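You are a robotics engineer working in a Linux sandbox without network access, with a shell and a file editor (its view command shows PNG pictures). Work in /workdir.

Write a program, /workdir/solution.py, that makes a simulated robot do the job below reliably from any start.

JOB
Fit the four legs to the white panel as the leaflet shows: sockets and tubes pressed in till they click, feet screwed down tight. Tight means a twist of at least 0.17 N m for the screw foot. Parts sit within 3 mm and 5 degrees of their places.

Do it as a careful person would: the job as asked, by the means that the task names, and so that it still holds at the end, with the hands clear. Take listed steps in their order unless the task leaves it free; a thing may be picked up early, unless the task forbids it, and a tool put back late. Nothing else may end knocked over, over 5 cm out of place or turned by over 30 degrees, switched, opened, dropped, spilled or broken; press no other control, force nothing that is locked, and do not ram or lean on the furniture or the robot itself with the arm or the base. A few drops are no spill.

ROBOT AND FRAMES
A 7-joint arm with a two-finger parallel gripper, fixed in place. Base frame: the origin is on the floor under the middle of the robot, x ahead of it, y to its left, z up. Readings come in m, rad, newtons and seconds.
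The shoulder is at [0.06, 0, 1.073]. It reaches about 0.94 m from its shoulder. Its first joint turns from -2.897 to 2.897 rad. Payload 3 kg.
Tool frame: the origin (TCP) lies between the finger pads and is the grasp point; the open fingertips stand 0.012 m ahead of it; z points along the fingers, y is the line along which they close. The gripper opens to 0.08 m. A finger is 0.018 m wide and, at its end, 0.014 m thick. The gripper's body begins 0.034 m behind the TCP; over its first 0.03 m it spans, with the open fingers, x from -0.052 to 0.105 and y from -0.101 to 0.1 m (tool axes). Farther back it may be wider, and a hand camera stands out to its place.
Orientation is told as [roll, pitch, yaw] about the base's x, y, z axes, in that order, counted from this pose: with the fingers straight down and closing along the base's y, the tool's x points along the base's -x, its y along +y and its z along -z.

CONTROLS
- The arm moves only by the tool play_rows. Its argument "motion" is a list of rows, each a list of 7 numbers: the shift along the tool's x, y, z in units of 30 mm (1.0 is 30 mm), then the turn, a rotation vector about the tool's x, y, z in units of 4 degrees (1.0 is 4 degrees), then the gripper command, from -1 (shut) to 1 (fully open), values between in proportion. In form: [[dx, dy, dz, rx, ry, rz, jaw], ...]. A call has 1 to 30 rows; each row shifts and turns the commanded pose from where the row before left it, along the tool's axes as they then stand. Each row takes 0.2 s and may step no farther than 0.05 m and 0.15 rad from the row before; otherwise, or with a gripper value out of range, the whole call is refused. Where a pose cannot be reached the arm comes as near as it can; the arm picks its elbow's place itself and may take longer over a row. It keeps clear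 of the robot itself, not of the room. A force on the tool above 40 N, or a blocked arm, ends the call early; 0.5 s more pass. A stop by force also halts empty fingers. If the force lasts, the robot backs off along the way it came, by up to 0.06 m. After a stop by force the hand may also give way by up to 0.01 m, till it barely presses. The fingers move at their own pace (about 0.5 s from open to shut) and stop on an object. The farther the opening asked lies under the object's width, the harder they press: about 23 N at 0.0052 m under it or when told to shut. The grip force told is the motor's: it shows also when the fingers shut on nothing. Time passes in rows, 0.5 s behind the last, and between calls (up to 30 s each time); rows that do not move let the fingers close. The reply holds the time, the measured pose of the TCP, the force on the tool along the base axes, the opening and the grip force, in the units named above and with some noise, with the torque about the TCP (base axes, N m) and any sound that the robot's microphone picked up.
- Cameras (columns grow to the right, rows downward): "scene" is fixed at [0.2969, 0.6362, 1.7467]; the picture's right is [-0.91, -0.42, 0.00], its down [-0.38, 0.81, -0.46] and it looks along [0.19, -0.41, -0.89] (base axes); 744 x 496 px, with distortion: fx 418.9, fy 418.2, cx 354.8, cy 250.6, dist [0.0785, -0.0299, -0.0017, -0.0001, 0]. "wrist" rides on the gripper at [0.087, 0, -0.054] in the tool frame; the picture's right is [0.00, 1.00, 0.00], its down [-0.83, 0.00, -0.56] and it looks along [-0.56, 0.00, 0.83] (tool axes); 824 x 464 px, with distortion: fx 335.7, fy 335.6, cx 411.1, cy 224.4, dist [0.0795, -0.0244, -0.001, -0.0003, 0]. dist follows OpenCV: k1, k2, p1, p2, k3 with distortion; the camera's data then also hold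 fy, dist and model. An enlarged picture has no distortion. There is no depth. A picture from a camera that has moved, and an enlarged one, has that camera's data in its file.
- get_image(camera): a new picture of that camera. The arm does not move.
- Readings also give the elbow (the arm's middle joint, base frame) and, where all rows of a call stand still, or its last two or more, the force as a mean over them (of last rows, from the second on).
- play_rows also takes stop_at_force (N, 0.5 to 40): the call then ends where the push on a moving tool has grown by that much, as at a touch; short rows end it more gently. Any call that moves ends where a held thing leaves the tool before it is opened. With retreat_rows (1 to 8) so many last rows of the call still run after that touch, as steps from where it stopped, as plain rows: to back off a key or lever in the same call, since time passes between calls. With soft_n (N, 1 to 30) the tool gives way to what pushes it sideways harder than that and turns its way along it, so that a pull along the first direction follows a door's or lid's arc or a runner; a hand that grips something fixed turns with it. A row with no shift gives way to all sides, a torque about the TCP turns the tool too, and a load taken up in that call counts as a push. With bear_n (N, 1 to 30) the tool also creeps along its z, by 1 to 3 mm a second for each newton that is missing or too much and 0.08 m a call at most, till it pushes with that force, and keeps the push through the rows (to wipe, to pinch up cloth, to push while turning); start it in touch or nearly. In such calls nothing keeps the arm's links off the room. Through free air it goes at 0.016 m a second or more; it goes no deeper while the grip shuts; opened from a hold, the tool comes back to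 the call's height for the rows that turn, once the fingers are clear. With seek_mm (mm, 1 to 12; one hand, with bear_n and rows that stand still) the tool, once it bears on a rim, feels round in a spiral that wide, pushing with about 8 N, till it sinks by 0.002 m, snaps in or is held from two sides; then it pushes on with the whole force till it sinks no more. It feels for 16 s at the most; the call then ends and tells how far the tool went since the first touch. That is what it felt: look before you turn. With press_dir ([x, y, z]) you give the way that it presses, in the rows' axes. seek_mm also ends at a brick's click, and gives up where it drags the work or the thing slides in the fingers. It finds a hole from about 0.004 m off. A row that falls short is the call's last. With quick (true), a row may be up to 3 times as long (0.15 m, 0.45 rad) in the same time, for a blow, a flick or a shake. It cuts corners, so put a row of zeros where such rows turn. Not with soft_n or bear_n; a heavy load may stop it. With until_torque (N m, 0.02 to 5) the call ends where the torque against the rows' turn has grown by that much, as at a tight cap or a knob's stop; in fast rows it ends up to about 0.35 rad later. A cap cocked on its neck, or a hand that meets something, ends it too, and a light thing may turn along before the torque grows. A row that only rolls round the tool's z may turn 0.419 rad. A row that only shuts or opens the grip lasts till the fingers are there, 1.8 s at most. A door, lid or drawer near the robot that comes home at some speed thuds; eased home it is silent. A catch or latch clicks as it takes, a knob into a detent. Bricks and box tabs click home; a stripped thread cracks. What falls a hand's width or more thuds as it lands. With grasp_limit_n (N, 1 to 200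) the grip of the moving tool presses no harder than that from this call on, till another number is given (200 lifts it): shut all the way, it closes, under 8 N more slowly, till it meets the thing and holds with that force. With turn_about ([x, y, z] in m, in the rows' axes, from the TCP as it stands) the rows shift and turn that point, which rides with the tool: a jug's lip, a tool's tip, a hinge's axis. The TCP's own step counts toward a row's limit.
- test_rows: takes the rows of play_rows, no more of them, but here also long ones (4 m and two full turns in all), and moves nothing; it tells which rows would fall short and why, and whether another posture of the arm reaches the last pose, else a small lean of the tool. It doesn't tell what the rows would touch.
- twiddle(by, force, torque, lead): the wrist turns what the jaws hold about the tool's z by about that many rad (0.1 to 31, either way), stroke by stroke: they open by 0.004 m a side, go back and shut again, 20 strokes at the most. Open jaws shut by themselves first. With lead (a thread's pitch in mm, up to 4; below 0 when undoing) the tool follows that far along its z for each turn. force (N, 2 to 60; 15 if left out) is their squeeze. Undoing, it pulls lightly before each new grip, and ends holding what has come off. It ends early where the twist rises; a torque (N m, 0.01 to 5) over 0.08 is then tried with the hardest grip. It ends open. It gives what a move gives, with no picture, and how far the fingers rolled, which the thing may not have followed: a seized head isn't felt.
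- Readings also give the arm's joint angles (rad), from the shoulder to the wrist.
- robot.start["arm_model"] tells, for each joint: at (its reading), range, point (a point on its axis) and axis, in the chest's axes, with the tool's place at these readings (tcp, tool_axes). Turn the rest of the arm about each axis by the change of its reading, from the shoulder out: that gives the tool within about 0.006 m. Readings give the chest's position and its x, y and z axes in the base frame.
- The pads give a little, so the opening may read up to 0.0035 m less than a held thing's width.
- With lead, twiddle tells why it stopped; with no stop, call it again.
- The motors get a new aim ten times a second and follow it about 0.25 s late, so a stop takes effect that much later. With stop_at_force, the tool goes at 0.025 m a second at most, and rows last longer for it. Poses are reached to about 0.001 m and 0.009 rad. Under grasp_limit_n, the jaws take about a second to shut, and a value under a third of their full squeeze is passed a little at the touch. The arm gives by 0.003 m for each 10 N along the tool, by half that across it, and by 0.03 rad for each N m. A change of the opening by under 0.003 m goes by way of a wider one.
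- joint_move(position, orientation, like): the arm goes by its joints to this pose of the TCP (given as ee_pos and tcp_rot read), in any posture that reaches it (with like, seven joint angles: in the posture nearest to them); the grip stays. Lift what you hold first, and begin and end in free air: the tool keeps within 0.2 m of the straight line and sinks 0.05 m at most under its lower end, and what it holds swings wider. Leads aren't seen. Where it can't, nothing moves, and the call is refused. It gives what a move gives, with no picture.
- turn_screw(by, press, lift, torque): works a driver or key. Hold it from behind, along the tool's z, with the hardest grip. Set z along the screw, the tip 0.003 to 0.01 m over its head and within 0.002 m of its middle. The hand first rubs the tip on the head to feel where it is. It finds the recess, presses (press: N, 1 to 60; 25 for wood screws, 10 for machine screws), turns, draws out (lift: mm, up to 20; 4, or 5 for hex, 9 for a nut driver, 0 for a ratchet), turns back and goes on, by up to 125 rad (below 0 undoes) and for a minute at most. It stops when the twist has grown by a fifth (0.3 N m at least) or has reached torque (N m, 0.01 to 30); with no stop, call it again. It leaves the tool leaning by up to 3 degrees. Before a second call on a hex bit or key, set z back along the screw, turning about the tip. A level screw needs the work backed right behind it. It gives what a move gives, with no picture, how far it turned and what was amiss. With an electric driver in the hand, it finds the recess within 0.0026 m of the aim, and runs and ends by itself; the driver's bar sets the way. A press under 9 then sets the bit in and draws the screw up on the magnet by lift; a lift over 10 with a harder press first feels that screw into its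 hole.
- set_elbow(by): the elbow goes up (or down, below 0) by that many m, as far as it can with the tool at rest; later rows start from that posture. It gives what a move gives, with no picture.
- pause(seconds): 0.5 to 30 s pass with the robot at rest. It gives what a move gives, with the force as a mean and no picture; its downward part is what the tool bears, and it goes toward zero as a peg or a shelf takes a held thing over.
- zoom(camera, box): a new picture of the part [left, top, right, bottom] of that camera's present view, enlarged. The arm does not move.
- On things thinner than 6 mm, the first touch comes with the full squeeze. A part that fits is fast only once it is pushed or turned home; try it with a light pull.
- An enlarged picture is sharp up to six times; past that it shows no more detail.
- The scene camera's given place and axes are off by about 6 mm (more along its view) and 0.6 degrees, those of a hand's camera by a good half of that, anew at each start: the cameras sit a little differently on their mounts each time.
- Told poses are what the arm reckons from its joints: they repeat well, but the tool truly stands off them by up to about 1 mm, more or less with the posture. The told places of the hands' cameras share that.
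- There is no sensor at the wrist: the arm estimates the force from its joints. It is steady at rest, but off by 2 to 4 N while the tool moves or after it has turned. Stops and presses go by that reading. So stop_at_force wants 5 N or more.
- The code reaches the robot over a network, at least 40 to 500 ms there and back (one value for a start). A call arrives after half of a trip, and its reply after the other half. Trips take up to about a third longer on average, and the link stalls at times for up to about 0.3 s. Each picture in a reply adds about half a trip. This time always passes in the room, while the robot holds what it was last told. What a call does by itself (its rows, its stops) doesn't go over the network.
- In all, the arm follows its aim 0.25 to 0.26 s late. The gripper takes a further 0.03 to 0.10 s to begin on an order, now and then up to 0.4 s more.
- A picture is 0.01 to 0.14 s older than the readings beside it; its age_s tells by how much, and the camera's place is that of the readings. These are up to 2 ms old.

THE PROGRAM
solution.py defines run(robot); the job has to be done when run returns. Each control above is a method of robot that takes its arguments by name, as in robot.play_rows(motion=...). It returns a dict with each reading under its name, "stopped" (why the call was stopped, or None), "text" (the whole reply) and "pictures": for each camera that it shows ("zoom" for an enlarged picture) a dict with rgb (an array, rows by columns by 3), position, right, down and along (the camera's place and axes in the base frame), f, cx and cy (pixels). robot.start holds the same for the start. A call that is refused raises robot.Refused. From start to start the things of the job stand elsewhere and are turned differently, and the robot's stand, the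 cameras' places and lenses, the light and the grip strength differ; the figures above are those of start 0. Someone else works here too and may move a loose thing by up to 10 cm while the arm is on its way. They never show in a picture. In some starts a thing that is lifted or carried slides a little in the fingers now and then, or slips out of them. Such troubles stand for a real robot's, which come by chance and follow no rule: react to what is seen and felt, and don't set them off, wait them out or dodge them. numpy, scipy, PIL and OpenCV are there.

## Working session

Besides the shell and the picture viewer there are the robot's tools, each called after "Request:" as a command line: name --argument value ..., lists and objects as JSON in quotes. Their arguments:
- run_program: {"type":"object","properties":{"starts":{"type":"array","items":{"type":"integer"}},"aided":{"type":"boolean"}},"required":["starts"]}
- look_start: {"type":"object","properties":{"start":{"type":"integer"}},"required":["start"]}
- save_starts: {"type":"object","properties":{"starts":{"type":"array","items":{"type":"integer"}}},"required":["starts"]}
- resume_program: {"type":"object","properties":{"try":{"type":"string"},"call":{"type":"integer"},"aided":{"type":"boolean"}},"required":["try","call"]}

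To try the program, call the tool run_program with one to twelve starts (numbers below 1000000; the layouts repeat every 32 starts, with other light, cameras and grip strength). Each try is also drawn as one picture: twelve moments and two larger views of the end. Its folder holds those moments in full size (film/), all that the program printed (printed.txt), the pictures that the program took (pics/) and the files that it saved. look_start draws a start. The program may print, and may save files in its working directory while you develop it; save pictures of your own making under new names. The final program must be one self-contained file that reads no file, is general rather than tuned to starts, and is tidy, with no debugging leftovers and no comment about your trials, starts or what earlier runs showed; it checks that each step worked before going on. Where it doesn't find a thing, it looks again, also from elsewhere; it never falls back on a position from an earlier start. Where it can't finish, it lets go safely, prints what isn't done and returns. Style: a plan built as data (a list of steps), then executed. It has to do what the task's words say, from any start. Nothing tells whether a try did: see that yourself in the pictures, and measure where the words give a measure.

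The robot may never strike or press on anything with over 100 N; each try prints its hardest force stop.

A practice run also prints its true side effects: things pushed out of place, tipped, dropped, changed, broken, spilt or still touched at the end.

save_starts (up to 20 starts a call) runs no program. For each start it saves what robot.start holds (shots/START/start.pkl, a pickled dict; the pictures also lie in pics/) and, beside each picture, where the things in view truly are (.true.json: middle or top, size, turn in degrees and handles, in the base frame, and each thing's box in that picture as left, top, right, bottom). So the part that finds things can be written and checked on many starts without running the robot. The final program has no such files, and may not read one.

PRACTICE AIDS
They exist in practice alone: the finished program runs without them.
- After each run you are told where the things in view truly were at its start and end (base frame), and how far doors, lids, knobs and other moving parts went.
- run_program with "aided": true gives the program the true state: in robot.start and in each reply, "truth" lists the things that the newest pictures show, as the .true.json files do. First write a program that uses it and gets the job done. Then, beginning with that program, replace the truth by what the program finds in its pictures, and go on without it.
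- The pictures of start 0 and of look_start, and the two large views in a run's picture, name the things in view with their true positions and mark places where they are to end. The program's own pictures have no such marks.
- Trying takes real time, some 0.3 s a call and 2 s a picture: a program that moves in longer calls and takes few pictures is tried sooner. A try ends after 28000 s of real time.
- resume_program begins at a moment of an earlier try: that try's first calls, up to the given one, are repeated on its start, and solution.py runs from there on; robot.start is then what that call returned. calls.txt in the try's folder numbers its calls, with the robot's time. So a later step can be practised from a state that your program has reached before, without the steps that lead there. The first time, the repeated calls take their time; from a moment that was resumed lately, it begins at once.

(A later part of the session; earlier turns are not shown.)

```bash
cd /workdir && ls && wc -l src/*.py && cat build.sh && cat src/a_base.py src/b_see.py
```

```text
__pycache__
build.sh
dev
pics
runs
shots
solution.py
src
start0
tmp
  210 src/a_base.py
  320 src/b_see.py
  112 src/c_arm.py
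   93 src/d_room.py
  610 src/e_job.py
   10 src/f_debug.py
   40 src/x_collect.py
    9 src/x_exp.py
   92 src/x_screw.py
 1496 total
cd /workdir; cat src/[a-m]_*.py $@ > solution.py; python -m py_compile solution.py
"""Fit four legs (socket, tube, screw foot) to the cabinet's bottom panel."""
import itertools
from dataclasses import dataclass, field, replace

import cv2
import numpy as np
from scipy.ndimage import map_coordinates
from scipy.optimize import least_squares
from scipy.spatial.transform import Rotation

# ------------------------------------------------------------------ geometry

UP = np.array([0.0, 0.0, 1.0])
FINGERS_DOWN = np.diag([-1.0, 1.0, -1.0])
SHOULDER = np.array([0.06, 0.0, 1.073])
TABLE_Z = 0.74
PANEL_Z = TABLE_Z + 0.018
PANEL_HALF = np.array([0.13, 0.18])
SQUARE = np.array([[1, 1], [1, -1], [-1, -1], [-1, 1]])
LEG_PLACES = SQUARE * [0.080, 0.128]
PEGS = SQUARE * 0.016


class Failure(Exception):
    """A step did not work."""


def turn(rotvec):
    return Rotation.from_rotvec(rotvec).as_matrix()


def heading(angle):
    return np.array([np.cos(angle), np.sin(angle), 0.0])


def wrap(angle, period=2 * np.pi):
    return (angle + period / 2) % period - period / 2


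def at_height(xy, z):
    xy = np.asarray(xy, float)[..., :2]
    return np.concatenate([xy, np.full(xy.shape[:-1] + (1,), z)], axis=-1)


def apart(a, b):
    """Level distance."""
    return np.linalg.norm(np.asarray(a)[..., :2] - np.asarray(b)[..., :2], axis=-1)


def bearing(p):
    return np.arctan2(p[1] - SHOULDER[1], p[0] - SHOULDER[0])


@dataclass
class Pose:
    """A tool pose: the yaw is not wrapped, the lean is a level vector (rad) the fingers point toward."""
    p: np.ndarray
    yaw: float
    lean: np.ndarray = field(default_factory=lambda: np.zeros(3))

    @property
    def axes(self):
        return turn(np.cross(self.lean, UP)) @ turn(self.yaw * UP) @ FINGERS_DOWN

    def shifted(self, by):
        return replace(self, p=self.p + by)

    def at(self, z):
        return replace(self, p=at_height(self.p, z))

    def toward(self, other, share):
        return Pose(self.p + share * (other.p - self.p), self.yaw + share * (other.yaw - self.yaw),
                    self.lean + share * (other.lean - self.lean))


def pose_from(p, axes, yaw_near):
    level = at_height(axes[:, 2], 0)
    lean = level / max(np.linalg.norm(level), 1e-9) * np.arctan2(np.linalg.norm(level), -axes[2, 2])
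    spin = turn(np.cross(lean, UP)).T @ axes @ FINGERS_DOWN
    return Pose(np.array(p, float), yaw_near + wrap(np.arctan2(spin[1, 0], spin[0, 0]) - yaw_near), lean)


def wrist_of(pose):
    """The middle of the arm's wrist, and the axis about which it bends."""
    along = pose.axes[:, 2]
    flange = pose.p - 0.207 * along
    axis = np.cross(along, flange - SHOULDER)
    axis /= np.linalg.norm(axis)
    return flange - 0.088 * np.cross(axis, along), axis


def stretch(pose):
    """How far the wrist must be from the shoulder; the straight arm gives 0.719 m."""
    return np.linalg.norm(wrist_of(pose)[0] - SHOULDER)


# ------------------------------------------------------------------ pictures

class View:
    """A picture with its camera; mount corrects the told place and axes (shift, rotation vector)."""

    def __init__(self, picture, mount=np.zeros(6)):
        self.picture = picture
        self.rgb = np.asarray(picture["rgb"], np.float32)
        self.size = np.array(self.rgb.shape[1::-1])
        self.focal = np.array([picture["f"], picture.get("fy") or picture["f"]])
        self.centre = np.array([picture["cx"], picture["cy"]])
        self.dist = np.zeros(5) if picture.get("dist") is None else np.array(picture["dist"], float)
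        self.set_mount(mount)

    def set_mount(self, mount):
        told = np.stack([self.picture[k] for k in ("right", "down", "along")], axis=1)
        self.eye = self.picture["position"] + told @ mount[:3]
        self.axes = told @ turn(mount[3:])

    def depth(self, points):
        return (points - self.eye) @ self.axes[:, 2]

    def project(self, points):
        local = (points - self.eye) @ self.axes
        z = np.maximum(local[..., 2], 1e-3)
        x, y = local[..., 0] / z, local[..., 1] / z
        k1, k2, p1, p2, k3 = self.dist
        r2 = np.minimum(x * x + y * y, 2.5)
        gain = 1 + r2 * (k1 + r2 * (k2 + r2 * k3))
        return self.centre + self.focal * np.stack([x * gain + 2 * p1 * x * y + p2 * (r2 + 2 * x * x),
                                                    y * gain + p1 * (r2 + 2 * y * y) + 2 * p2 * x * y], axis=-1)

    def on_plane(self, pixels, z):
        flat = (np.asarray(pixels, float).reshape(-1, 1, 2) - self.centre) / self.focal
        flat = cv2.undistortPointsIter(flat, np.eye(3), self.dist, None, None, (3, 30, 1e-9))
        rays = at_height(flat[:, 0], 1) @ self.axes.T
        return self.eye + rays * ((z - self.eye[2]) / np.minimum(rays[:, 2], -1e-3))[:, None]

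    def shows(self, pixels, margin=0):
        return np.all((pixels >= margin) & (pixels <= self.size - 1 - margin), axis=-1)


def dark_spots(view):
    """Pixel centres of the dark round spots on a bright ground that are as large as a peg hole."""
    grey = view.rgb.mean(axis=2)
    span = int(0.018 * view.focal[0] / (view.eye[2] - PANEL_Z)) | 1
    ground = cv2.morphologyEx(cv2.GaussianBlur(grey, (0, 0), 1), cv2.MORPH_CLOSE, np.ones((span, span), np.uint8))
    dark = 1 - grey / np.maximum(ground, 1)
    _, _, stats, middles = cv2.connectedComponentsWithStats(((dark > 0.42) & (ground > 45)).astype(np.uint8))
    spots = []
    for (x, y, w, h, area), middle in zip(stats[1:], middles[1:]):
        if area < 5 or not view.shows(np.array([[x, y], [x + w, y + h]]), 3).all():
            continue
        a, b, c = view.on_plane(middle + np.array([[0, 0], [1, 0], [0, 1]]), PANEL_Z)
        if 0.4 < area * abs(np.cross(b - a, c - a)[2]) / (np.pi * 0.004 ** 2) < 1.8 and area > 0.45 * w * h:
            weight = np.clip(dark[y - 2:y + h + 2, x - 2:x + w + 2] - 0.15, 0, 0.45)
            rows, columns = np.mgrid[y - 2:y + h + 2, x - 2:x + w + 2]
            spots.append(np.array([(weight * columns).sum(), (weight * rows).sum()]) / weight.sum())
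    return np.array(spots).reshape(-1, 2)


def panel_points(panel, local):
    """Points given in the plane of the panel (x, y, yaw), in the base frame."""
    return at_height(local, 0) @ turn(panel[2] * UP).T + at_height(panel, PANEL_Z)


ALL_HOLES = (LEG_PLACES[:, None] + PEGS).reshape(-1, 2)


def find_panel(views):
    """The panel (x, y, yaw) from the pattern of its holes, or None."""
    model = ALL_HOLES @ [1, 1j]
    pairs = np.array([(a, b) for a, b in itertools.permutations(model, 2) if abs(a - b) > 0.28 and a.imag > 0])
    best, most = None, 9
    for view in views:
        spots = dark_spots(view)
        if len(spots) <= most:
            continue
        seen = view.on_plane(spots, PANEL_Z)[:, :2] @ [1, 1j]
        for a, b in itertools.permutations(seen, 2):
            factors = (b - a) / (pairs[:, 1] - pairs[:, 0])
            for k in np.flatnonzero(abs(abs(factors) - 1) < 0.04):
                middle = a - factors[k] * pairs[k, 0]
                hits = (abs((middle + factors[k] * model)[:, None] - seen).min(axis=1) < 0.004).sum()
                if hits > most:
                    best, most = np.array([middle.real, middle.imag, np.angle(factors[k])]), hits
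    if best is not None:
        best[2] = bearing(best) + wrap(best[2] - bearing(best), np.pi)
    return best


def calibrate(views, panel):
    """Fit the hand camera's mount and the panel's pose to the holes in several views."""
    spots = [dark_spots(view) for view in views]
    x = np.r_[np.zeros(6), panel]

    def misses(x, matches):
        holes = panel_points(x[6:], ALL_HOLES)
        for view in views:
            view.set_mount(x[:6])
        return np.concatenate([(view.project(holes[k]) - pixels).ravel() for view, k, pixels in matches])

    for reach in (0.013, 0.003):
        matches = []
        for view, pixels in zip(views, spots):
            if len(pixels):
                view.set_mount(x[:6])
                gaps = apart(panel_points(x[6:], ALL_HOLES)[:, None], view.on_plane(pixels, PANEL_Z))
                k = np.flatnonzero(gaps.min(axis=1) < reach)
                matches.append((view, k, pixels[gaps.argmin(axis=1)[k]]))
        if sum(len(k) >= 4 for _, k, _ in matches) < 4:
            raise Failure("too few of the panel's holes were seen")
        x = least_squares(misses, x, args=(matches,), loss="soft_l1", f_scale=0.3, x_scale=0.001).x
    return x[:6], x[6:], np.median(abs(misses(x, matches)))


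# ------------------------------------------------------------------ the parts

def circle(radius, count=32, middle=(0, 0)):
    angles = (np.arange(count) + 0.5) * 2 * np.pi / count
    return np.asarray(middle) + radius * np.stack([np.cos(angles), np.sin(angles)], axis=1)


def prism(outline, low, high):
    return np.concatenate([at_height(outline, low), at_height(outline, high)])


def disc(radius, z):
    return at_height(np.concatenate([circle(radius, 12), circle(radius / 2, 4)]), z)


@dataclass(eq=False)
class Kind:
    """A shape, standing upright on its origin."""
    name: str
    solids: list            # corners of the convex pieces
    within: np.ndarray      # points that are seen on it from anywhere above
    around: np.ndarray      # points that are mostly seen beside it
    shade: tuple            # least and most brightness, against the bench beside it

    @property
    def corners(self):
        return np.concatenate(self.solids)


PLATE = circle(0.007) + 0.020 * np.sign(circle(1))
SOCKET = Kind("socket", [prism(PLATE, 0.010, 0.014), prism(circle(0.0205), 0.014, 0.036)]
              + [prism(circle(0.00375, 8, peg), 0, 0.010) for peg in PEGS],
              np.concatenate([disc(0.024, 0.014), disc(0.017, 0.036)]), at_height(circle(0.041, 20), 0.014), (0, 0.95))
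TUBE = Kind("tube", [prism(circle(0.016), 0, 0.068), prism(circle(0.0205), 0.068, 0.072),
                     prism(circle(0.0135), 0.072, 0.088)],
            np.concatenate([disc(0.017, 0.072), disc(0.010, 0.088)]), at_height(circle(0.027, 20), 0.072), (0, 0.95))
FOOT = Kind("foot", [prism(circle(0.0205), 0, 0.019), prism(circle(0.024), 0.019, 0.032)],
            disc(0.0205, 0.032), at_height(circle(0.031, 20), 0.028), (0.9, 2.0))
SHEET = np.array([[-0.0965, -0.21, 0], [-0.0965, 0.21, 0], [0.04, 0.21, 0.265], [0.04, -0.21, 0.265]])
LEAFLET = Kind("leaflet", [SHEET], np.linspace([-0.088, -0.2, 0.016], [-0.088, 0.2, 0.016], 21),
               np.concatenate([np.linspace([-0.106, -0.2, 0], [-0.106, 0.2, 0], 11),
                               [[x, y, 0] for x in (-0.093, -0.085) for y in (-0.225, 0.225)]]), (0, np.inf))
PARTS = (SOCKET, TUBE, FOOT)
SIDE_TILTS = {SOCKET: (0.94, 1.86), TUBE: (1.50,), FOOT: (1.48,)}   # of its axis, where a part lies on its side


@dataclass(eq=False)
class Thing:
    kind: Kind
    p: np.ndarray
    axes: np.ndarray = field(default_factory=lambda: np.eye(3))

    def place(self, local):
        return local @ self.axes.T + self.p

    @property
    def middle(self):
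        return self.place(self.kind.corners[:, 2].max() / 2 * UP)

    @property
    def tilt(self):
        return np.arccos(np.clip(self.axes[2, 2], -1, 1))


def resting(kind, place, axes):
    """A part so turned, with its middle over the place and its lowest point at the place's height."""
    part = Thing(kind, np.zeros(3), axes)
    return Thing(kind, place - at_height(part.middle, part.place(kind.corners)[:, 2].min()), axes)


# ------------------------------------------------------------------ finding things

FINGER_HULLS = [np.array([[x, y, z] for x in (-half, half) for y, z in side]) for half, side in (
    (0.0105, [(-0.001, 0.0135), (0.015, 0.0135), (0.017, -0.011), (-0.001, -0.011)]),
    (0.012, [(0.005, -0.008), (0.017, -0.006), (0.028, -0.03), (0.028, -0.05), (0.006, -0.05)]))]


def warmth(rgb):
    return np.log((rgb[..., 0] + 4) / (rgb[..., 2] + 4))


def bench_colour(views, panel):
    """The bench's colour, taken all round the panel."""
    ring = circle(1, 200)
    ring = at_height(panel_points(panel, ring / abs(ring).max(axis=1)[:, None] * (PANEL_HALF + 0.04)), TABLE_Z)
    colours = np.concatenate([sample(view.rgb, pixels[view.shows(pixels)])
                              for view in views for pixels in [view.project(ring)]])
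    return np.median(colours[warmth(colours) > np.percentile(warmth(colours), 80) - 0.12], axis=0)


def sample(image, pixels):
    where = [pixels[..., 1], pixels[..., 0]]
    if image.ndim == 2:
        return map_coordinates(image, where, order=1, mode="nearest")
    return np.stack([sample(image[..., k], pixels) for k in range(3)], axis=-1)


def hide(view, image, corners):
    """Set the image to zero where the view shows a convex piece with these corners."""
    points = np.linspace(corners, np.roll(corners, 1, axis=0), 64 // len(corners)).reshape(-1, 3)
    points = points[view.depth(points) > 0.02]
    if len(points):
        cv2.fillConvexPoly(image, cv2.convexHull(view.project(points).astype(np.int32)), 0)
    return image


def prepare(view, bench, hidden=()):
    """Mark what is not wood (plain), how bright it is, and what the fingers and hidden things leave free."""
    smooth = cv2.GaussianBlur(view.rgb, (0, 0), 1.0)
    view.linear = cv2.GaussianBlur(view.rgb ** 2.2, (0, 0), 1.0)
    view.plain = np.clip((warmth(bench) - warmth(smooth) - 0.05) / 0.13, 0, 1)
    view.light = (smooth[..., 2] + 4) / (bench[2] + 4)
    view.free = np.ones(view.plain.shape, np.float32)
    for corners, side in itertools.product(FINGER_HULLS, (1, -1)):
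        hide(view, view.free, (corners + [0, view.width / 2, 0]) * [1, side, 1] @ view.hand.axes.T + view.hand.p)
    for thing in hidden:
        for corners in thing.kind.solids:
            hide(view, view.free, thing.place(corners))
    return view


def visible(view, pixels):
    return view.shows(pixels, 1) & (sample(view.free, pixels) > 0.99)


def likeness(kind, places, views):
    """For each place: how much it looks as if an upright part of that kind stood there, 0 to 1."""
    total, count = np.zeros(len(places)), np.zeros(len(places))
    for view in views:
        inner, outer = (view.project(places[:, None] + points) for points in (kind.within, kind.around))
        shown = visible(view, inner).all(axis=1)
        inner, outer = inner[shown], outer[shown]
        wood = (1 - sample(view.plain, outer)) * visible(view, outer)
        shade = sample(view.light, inner).mean(axis=1) * wood.sum(axis=1) / (
            (sample(view.light, outer) * wood).sum(axis=1) + 1e-6)
        suits = np.where((shade > kind.shade[0]) & (shade < kind.shade[1]), 1, 0.3)
        total[shown] += sample(view.plain, inner).mean(axis=1) ** 3 * np.sqrt(wood.mean(axis=1)) * suits
        count[shown] += 1
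    return total / (count + 0.2)


def outline(thing, view, spacing):
    """Points of the thing (in its own frame) on its outline in the view, with outward normals in the picture."""
    hulls = []
    for corners in thing.kind.solids:
        pixels = view.project(thing.place(corners)).astype(np.float32)
        order = cv2.convexHull(pixels, returnPoints=False)[:, 0]
        hulls.append((corners[order], pixels[order]))
    points, normals = [], []
    for corners, pixels in hulls:
        sides = np.roll(pixels, -1, axis=0) - pixels
        lengths = np.linalg.norm(sides, axis=1) + 1e-9
        along = np.interp(np.arange(0, lengths.sum() - 0.01, spacing), np.r_[0, lengths.cumsum()],
                          np.arange(len(sides) + 1))
        k, share = along.astype(int), (along % 1)[:, None]
        keep = [all(other is pixels or cv2.pointPolygonTest(other, (float(u), float(v)), True) < -1.5
                    for _, other in hulls) for u, v in pixels[k] + share * sides[k]]
        points.append((corners[k] + share * (np.roll(corners, -1, axis=0)[k] - corners[k]))[keep])
        normals.append((sides[k][:, ::-1] * [1, -1] / lengths[k, None])[keep])
    return np.concatenate(points), np.concatenate(normals)


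def edges(thing, view, reach):
    """Seek the outline's edges up to reach (m) off: the points, normals, found pixels and how many were sought."""
    scale = view.focal[0] / max(view.depth(thing.middle), 0.04)
    points, normals = outline(thing, view, max(3.0, 0.001 * scale))
    pixels = view.project(thing.place(points))
    shown = visible(view, pixels + 4 * normals) & visible(view, pixels - 4 * normals)
    points, normals, pixels = points[shown], normals[shown], pixels[shown]
    span = int(max(2, reach * scale)) + 4
    steps = np.arange(-span, span + 1)
    line = pixels[:, None] + steps[:, None] * normals[:, None]
    plain, light, free = sample(view.plain, line), sample(view.light, line), visible(view, line)
    colour = sample(view.linear, line)
    brighter = np.clip(np.log(light[:, 6:] / light[:, :-6]) / 0.15 - 1, 0, 1)
    sure = plain[:, :-6] * np.maximum(1 - plain[:, 6:], brighter) * free[:, 6:] * free[:, :-6]
    slope = np.linalg.norm(colour[:, 4:-2] - colour[:, 2:-4], axis=2)
    best = 1 + (slope * (sure > 0.4) / (1 + (steps[3:-3] / span) ** 2))[:, 1:-1].argmax(axis=1)
    before, peak, after = (slope[np.arange(len(best)), best + k] for k in (-1, 0, 1))
    found = (sure[np.arange(len(best)), best] > 0.4) & (peak >= before) & (peak > after)
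    offset = steps[3:-3][best] + 0.5 * (after - before) / np.maximum(2 * peak - before - after, 1e-6)
    return points[found], normals[found], (pixels + offset[:, None] * normals)[found], len(points)


ANY_WAY = np.diag([0.02, 0.02, 0.005, 0.2, 0.2, 1.0])
ON_BENCH = ANY_WAY[[0, 1, 5]]


def fit(thing, views, freedom=ON_BENCH, reaches=(0.006, 0.003, 0.0015), pivot=None):
    """Move the thing till its outline lies on the edges in the views.

    Each row of freedom is a likely motion: a shift and a rotation vector about the pivot.
    Returns the moved thing and the share of its outline that the views bear out.
    """
    pivot = thing.middle if pivot is None else pivot

    def moved(x):
        motion = x @ freedom
        spin = turn(motion[3:])
        return Thing(thing.kind, pivot + spin @ (thing.p - pivot) + motion[:3], spin @ thing.axes)

    def misses(x, found):
        trial = moved(x)
        return np.concatenate([((view.project(trial.place(points)) - pixels) * normals).sum(axis=1)
                               for view, (points, normals, pixels, _) in zip(views, found)] + [x])

    x = np.zeros(len(freedom))
    for reach in reaches:
        found = [edges(moved(x), view, reach) for view in views]
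        x = least_squares(misses, x, args=(found,), loss="cauchy", f_scale=reach / 0.0015, max_nfev=20).x
    close = (abs(misses(x, found)[:-len(x)]) < 2).sum()
    return moved(x), close / max(sum(sought for *_, sought in found), 30)


def fit_standing(kind, place, views):
    if kind is not SOCKET:
        return fit(Thing(kind, place), views, ON_BENCH[:2])
    return max((fit(Thing(kind, place, turn(yaw * UP)), views) for yaw in np.radians([0, 30, 60])),
               key=lambda result: result[1])


def grid(middle, half, pitch):
    axes = [np.arange(-h, h + pitch / 2, pitch) for h in np.broadcast_to(half, 2)]
    return np.stack(np.meshgrid(*axes), axis=-1).reshape(-1, 2) + np.asarray(middle)[:2]


def find_standing(views, places):
    """The upright parts at the given places on the bench, the surest first."""
    found = []
    for kind in PARTS:
        left = at_height(places, TABLE_Z)
        for view in views:
            pixels = view.project(left + kind.within.mean(axis=0))
            left = left[~visible(view, pixels) | (sample(view.plain, pixels) > 0.3)]
        scores = likeness(kind, left, views)
        for _ in range(8):
            if len(scores) == 0 or scores.max() < 0.35:
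                break
            place, score = left[scores.argmax()], scores.max()
            scores[apart(left, place) < 0.04] = 0
            part, support = fit_standing(kind, place, [v for v in views if v.shows(v.project(place))])
            if support > 0.4:
                found.append((score * support, part))
    parts = []
    for score, part in sorted(found, key=lambda entry: -entry[0]):
        part.score = score  #DBG
        if all(apart(part.p, other.p) > 0.038 for other in parts):
            parts.append(part)
    return parts


def mean_over(views, images, points):
    """For each point, the mean of the images over the views that show it; it sinks where few do."""
    total, count = np.zeros((2,) + points.shape[:-1])
    for view, image in zip(views, images):
        pixels = view.project(points)
        shown = visible(view, pixels)
        total += sample(image, pixels) * shown
        count += shown
    return total / (count + 0.3)


def bare_places(views, places):
    """The places that have bare bench all round them."""
    wood = mean_over(views, [1 - view.plain for view in views], places[:, None] + disc(0.08, 0))
    return places[wood.min(axis=1) > 0.5]


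def find_strays(views, places, panel):
    """The places, on the bench or the panel, where something lies that is neither; the surest first."""
    top = panel_points(panel, SQUARE * (PANEL_HALF + 0.002))
    odd = []
    for view in views:
        inside = hide(view, np.ones_like(view.free), prism(top, TABLE_Z, PANEL_Z)) == 0
        white = np.median(view.light[inside]) if inside.any() else 1
        odd.append(view.plain * np.where(inside, np.clip((0.85 - view.light / white) / 0.15, 0, 1), 1))
    scores = mean_over(views, odd, places + 0.018 * UP)
    places = places[scores > 0.6]
    scores = (mean_over(views, odd, places[:, None] + disc(0.011, 0.018)).mean(axis=1)
              * mean_over(views, [1 - image for image in odd], places[:, None] + disc(0.09, 0)).mean(axis=1) ** 0.5)
    found = []
    while len(scores) and scores.max() > 0.45 and len(found) < 4:
        near = apart(places, places[scores.argmax()]) < 0.06
        found.append(places[near & (scores > 0.8 * scores.max())].mean(axis=0))
        scores[near] = 0
    return found


def identify(kinds, place, views):
    """Which part lies at the place and how: the part, and the share of its outline that the views bear out."""
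    guesses = []
    for kind in kinds:
        spins = np.radians([0, 30, 60] if kind is SOCKET else [0])
        ways = [*itertools.product((0, np.pi), spins), *itertools.product(SIDE_TILTS[kind], np.arange(10) * np.pi / 5)]
        guesses += [resting(kind, place, turn(spin * UP) @ turn([0, tilt, 0])) for tilt, spin in ways]
    flat = sorted((fit(guess, views, reaches=(0.012, 0.006, 0.003, 0.0015)) for guess in guesses), key=lambda r: -r[1])
    propped = max((fit(part, views, ANY_WAY) for part, _ in flat[:6]), key=lambda r: r[1])
    log('  identify', [(t.kind.name, round(np.degrees(t.tilt)), round(float(s), 2)) for t, s in flat[:5] + [propped]])  #DBG
    return propped if propped[1] > flat[0][1] + 0.08 else flat[0]


def find_leaflet(views, panel):
    """The leaflet that stands beyond the panel, or None."""
    places = at_height(panel_points(panel, grid([0.35, 0], [0.12, 0.26], 0.012)), TABLE_Z)
    best, most = None, 0.3
    for yaw in panel[2] + np.radians(np.arange(-24, 25, 3)):
        axes = turn(yaw * UP)
        total, count = np.zeros((2, len(places), len(LEAFLET.within) + len(LEAFLET.around)))
        for view in views:
            pixels = view.project(places[:, None] + np.concatenate([LEAFLET.within, LEAFLET.around]) @ axes.T)
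            shown = visible(view, pixels)
            total += sample(view.plain, pixels) * shown
            count += shown
        inner, outer = np.split((total + 0.05) / (count + 0.1), [len(LEAFLET.within)], axis=1)
        scores = inner.mean(axis=1) ** 2 * (1 - outer.mean(axis=1))
        if scores.max() > most:
            best, most = Thing(LEAFLET, places[scores.argmax()], axes), scores.max()
    return best and fit(best, views, reaches=(0.012, 0.006, 0.003))[0]
```

```bash
cd /workdir && cat src/c_arm.py src/d_room.py src/f_debug.py
```

```text
# ------------------------------------------------------------------ the arm

def as_told(pose):
    """Position and angles in the robot's own steps, so that no rounding adds up from row to row."""
    angles = Rotation.from_matrix(pose.axes @ FINGERS_DOWN).as_euler("xyz", degrees=True)
    return pose.p.round(4), np.radians(angles.round(1))


def axes_of(angles):
    return Rotation.from_euler("xyz", angles).as_matrix() @ FINGERS_DOWN


class Arm:
    """Moves the robot and keeps track of the pose that it was last told."""

    def __init__(self, robot):
        self.robot = robot
        self.reply = robot.start
        if "arm_model" not in robot.start: robot.start["arm_model"] = DEBUG['model']  #DBG
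        self.model = {name: np.array(values) for name, values in robot.start["arm_model"].items()}
        self.aim = self.measured()
        self.opening = 0.08
        self.sounds = []

    def measured(self):
        p = self.reply["ee_pos"]
        return pose_from(p, axes_of(self.reply["tcp_rot"]), bearing(p) - self.reply["joint angles"][6])

    @property
    def p(self):
        return np.array(self.reply["ee_pos"])

    @property
    def width(self):
        return self.reply["width"]

    @property
    def force(self):
        return np.array(self.reply.get("mean force", self.reply["wrist_force"]))

    def listen(self, reply):
        heard = reply.get("heard") or []
        self.sounds += heard.replace(",", " ").split() if isinstance(heard, str) else list(heard)
        return reply

    def note(self, reply):
        self.reply = self.listen(reply)
        return reply["stopped"]

    def rows_through(self, poses):
        rows, told = [], [as_told(pose) for pose in [self.aim] + poses]
        for (a, before), (b, after) in zip(told, told[1:]):
            axes = axes_of(before)
            spin = Rotation.from_matrix(axes.T @ axes_of(after)).as_rotvec()
            rows.append(np.r_[(b - a) @ axes / 0.03, spin / np.radians(4), self.opening / 0.04 - 1].tolist())
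        return rows

    def follow(self, poses, **options):
        """Go through the poses, one a row; returns why it stopped early, or None."""
        for first in range(0, len(poses), 30):
            batch = poses[first:first + 30]
            stopped = self.note(self.robot.play_rows(motion=self.rows_through(batch), **options))
            self.aim = self.measured() if stopped else batch[-1]
            if stopped:
                return stopped
        return None

    def move(self, *goals, step=0.045, spin=0.14, rest=0, **options):
        """Go in straight lines from goal to goal."""
        poses = []
        for a, b in zip((self.aim,) + goals, goals):
            angle = abs(b.yaw - a.yaw) + np.linalg.norm(b.lean - a.lean)
            count = int(np.ceil(max(np.linalg.norm(b.p - a.p) / step, angle / spin) - 1e-6))
            poses += [a.toward(b, (k + 1) / count) for k in range(count)]
        return self.follow(poses + [goals[-1]] * rest, **options)

    def tool_at(self, angles):
        axes, shift = np.eye(3), SHOULDER * UP
        for point, axis, angle in zip(self.model["point"], self.model["axis"], angles - self.model["at"]):
            joint = axes @ point + shift
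            axes = axes @ turn(angle * axis)
            shift = joint - axes @ point
        return axes @ self.model["tcp"] + shift, axes @ self.model["tool_axes"].T

    def posture(self, pose):
        """Joint angles for the pose with the elbow up, or None where the joints do not go that far."""
        ahead = bearing(wrist_of(pose)[0])

        def misses(angles):
            p, axes = self.tool_at(angles)
            return np.r_[p - pose.p, (axes - pose.axes).ravel(), angles[2]]

        best = least_squares(misses, [ahead, 0.5, 0, 1.8, 0, 0.8, ahead - pose.yaw], max_nfev=40)
        low, high = self.model["range"].T
        return best.x if best.cost < 1e-7 and (best.x > low + 0.02).all() and (best.x < high - 0.02).all() else None

    def settle(self, goal):
        """Go to the pose by the joints, in free air: this ends any drift of pose and posture."""
        p, angles = as_told(goal)
        like = self.posture(goal)
        if like is None:
            raise Failure("the pose is out of reach")
        stopped = self.note(self.robot.joint_move(position=p.tolist(), orientation=angles.tolist(), like=like.tolist()))
        self.aim = self.measured() if stopped else goal
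        if stopped:
            raise Failure(f"the arm stopped on its way ({stopped})")

    def grip(self, opening, squeeze=200, rows=2):
        self.opening = min(opening, 0.08)
        return self.follow([self.aim] * rows, grasp_limit_n=squeeze)


# ------------------------------------------------------------------ room for the hand

HAND_BOXES = np.array([[[-0.024, -0.102, -0.11], [0.024, 0.102, -0.034]],
                       [[-0.053, -0.02, -0.11], [0.113, 0.02, -0.046]],
                       [[-0.055, -0.055, -0.30], [0.055, 0.055, -0.10]]])
FINGER_BOXES = np.array([[[-0.0095, 0, -0.012], [0.0095, 0.016, 0.013]],
                         [[-0.011, 0.005, -0.04], [0.011, 0.027, -0.012]]])
BOX_CORNERS = np.array(list(itertools.product((False, True), repeat=3)))
LEAST_STRETCH, MOST_STRETCH = 0.218, 0.7155


def skin(thing):
    """Points all over a thing."""
    if thing.kind is LEAFLET:
        face = np.linspace(np.linspace(SHEET[0], SHEET[1], 36), np.linspace(SHEET[3], SHEET[2], 36), 25)
        props = np.linspace(face[:, [0, -1]], face[:, [0, -1]] * [0, 1, 0] + [0.0965, 0, 0], 12)
        return thing.place(np.concatenate([face.reshape(-1, 3), props.reshape(-1, 3)]))
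    return thing.place(np.concatenate([
        np.linspace(low[::2], high[::2], 2 + int((high[0, 2] - low[0, 2]) / 0.012)).reshape(-1, 3)
        for low, high in (np.split(corners, 2) for corners in thing.kind.solids)]))


def within_reach(pose):
    """The pose, moved toward or away from the robot by as much as the arm needs."""
    for _ in range(4):
        excess = stretch(pose) - np.clip(stretch(pose), LEAST_STRETCH + 0.002, MOST_STRETCH)
        pose = pose.shifted(-excess * heading(bearing(pose.p)))
    return pose


class Room:
    """Tells how near the hand, and what it holds, come to the things on the bench."""

    def __init__(self, panel, things):
        self.panel = panel
        edge = np.linspace(SQUARE, np.roll(SQUARE, 1, axis=0), 36).reshape(-1, 2)
        jig = panel_points(panel, edge * (PANEL_HALF + 0.02)) - 0.006 * UP
        self.points = np.concatenate([panel_points(panel, edge * PANEL_HALF), jig] + [skin(t) for t in things])

    def floor(self, points):
        local = (points - at_height(self.panel, 0)) @ turn(self.panel[2] * UP)
        return np.where((abs(local[..., :2]) < PANEL_HALF).all(axis=-1), PANEL_Z, TABLE_Z)

    def gap(self, pose, opening, held=None):
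        axes, (wrist, bend) = pose.axes, wrist_of(pose)
        near = self.points[apart(self.points, pose.p) < 0.36]
        left = FINGER_BOXES + [0, opening / 2, 0]
        bodies = [(pose.p, axes, np.concatenate([HAND_BOXES, left, np.sort(left * [1, -1, 1], axis=1)]))]
        if held:
            shape = held.kind.corners
            bodies.append((pose.p + axes @ held.p, axes @ held.axes, np.array([[shape.min(axis=0), shape.max(axis=0)]])))
        balls = wrist + np.outer([-0.075, 0, 0.075], bend)
        least = min(np.linalg.norm(near - balls[:, None], axis=2).min(initial=1), balls[:, 2].min() - PANEL_Z) - 0.055
        for origin, frame, boxes in bodies:
            corners = np.where(BOX_CORNERS, boxes[:, 1:], boxes[:, :1]) @ frame.T + origin
            local = (near - origin) @ frame
            outside = np.maximum(np.maximum(boxes[:, :1] - local, local - boxes[:, 1:]), 0)
            least = min(least, (corners[..., 2] - self.floor(corners)).min() + 0.004,
                        np.sqrt((outside ** 2).sum(axis=2).min(initial=1)))
        return least

    def way_gap(self, poses, opening, held=None, enough=0.0):
        least = 1.0
        for a, b in zip(poses, poses[1:]):
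            length = np.linalg.norm(b.p - a.p) + 0.11 * (abs(b.yaw - a.yaw) + np.linalg.norm(b.lean - a.lean))
            for share in np.linspace(0, 1, 2 + int(length / 0.02)):
                pose = a.toward(b, share)
                reached = LEAST_STRETCH < stretch(pose) < MOST_STRETCH + 0.002
                least = min(least, self.gap(pose, opening, held) if reached else -1)
                if least <= enough:
                    return least
        return least

    def route(self, start, goal, opening, held=None):
        """Poses that lead up, across and down to the goal, no higher than the things between ask for."""
        def drawn_in(pose):
            return pose.shifted(min(0, 0.48 - stretch(pose)) * heading(bearing(pose.p)))

        best, widest = None, 0.003
        wanted = min(0.02, min(self.gap(pose, opening, held) for pose in (start, goal)) - 0.002)
        for z in max(start.p[2], goal.p[2]) + np.arange(0, 0.25, 0.025):
            a, b = within_reach(start.at(z)), within_reach(goal.at(z))
            for way in ([a, b], [a, drawn_in(a), b], [a, drawn_in(b), b], [a, drawn_in(a), drawn_in(b), b]):
                gap = self.way_gap(way, opening, held, widest)
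                if gap > widest:
                    best, widest = way + [goal], gap
                    if gap >= wanted:
                        return best
        if best is None:
            raise Failure("there is no clear way for the hand")
        return best
DEBUG = {'model': {'at': [1.02835, -0.05044, 0.01047, 2.15531, 0.00087, 1.03533, 1.03882], 'range': [[-2.86234, 2.86234], [-1.72788, 1.72788], [-2.86234, 2.86234], [0.10472, 3.03687], [-2.86234, 2.86234], [-0.57596, 3.12414], [-3.64774, 2.07694]], 'point': [[0.06, 0.0, 0.0], [0.06, 0.0, 0.0], [0.0518, -0.0137, 0.3156], [0.0935, 0.0573, 0.3198], [0.2825, 0.3784, 0.1953], [0.2825, 0.3784, 0.1953], [0.3273, 0.4544, 0.0885]], 'axis': [[0.0, 0.0, 1.0], [-0.8565, 0.5162, 0.0], [-0.0261, -0.0433, 0.9987], [-0.8619, 0.5072, -0.0005], [0.4368, 0.7418, -0.5089], [-0.8616, 0.5076, 0.0003], [0.0005, 0.0014, -1.0]], 'slides': [False, False, False, False, False, False, False], 'tcp': [0.3273, 0.4545, -0.0115], 'tool_axes': [[-1.0, 0.0003, -0.0005], [0.0003, 1.0, 0.0014], [0.0005, 0.0014, -1.0]]}}  #DBG
def log(*a):  #DBG
    f = lambda x: np.array2string(x, precision=4 if abs(x).max(initial=0) < 1.2 and x.size != 3 else (3 if abs(x).max(initial=0) < 1.2 else 1), suppress_small=True, max_line_width=200).replace('\n', '') if isinstance(x, np.ndarray) else ('%.4g' % x if isinstance(x, float) else str(x))  #DBG
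    print('%.1f' % DEBUG['job'].arm.reply['t'] if 'job' in DEBUG else '', ' '.join(' '.join(f(x).split()) if not isinstance(x, str) else x for x in a))  #DBG
def log_truth(job):  #DBG
    r = job.robot.get_image(camera='scene'); r['pictures']['scene']['rgb']  #DBG
    log('TRUTH', [(t['name'][-4:], *t['centre'], t['tilt']) for t in r.get('truth', [])])  #DBG
def log_end(job):  #DBG
    import pickle; pickle.dump(DEBUG.get('looks'), open('looks.pkl', 'wb'))  #DBG
    log('SOUNDS', ' '.join(job.arm.sounds)); print(' ' * 3000)  #DBG
```

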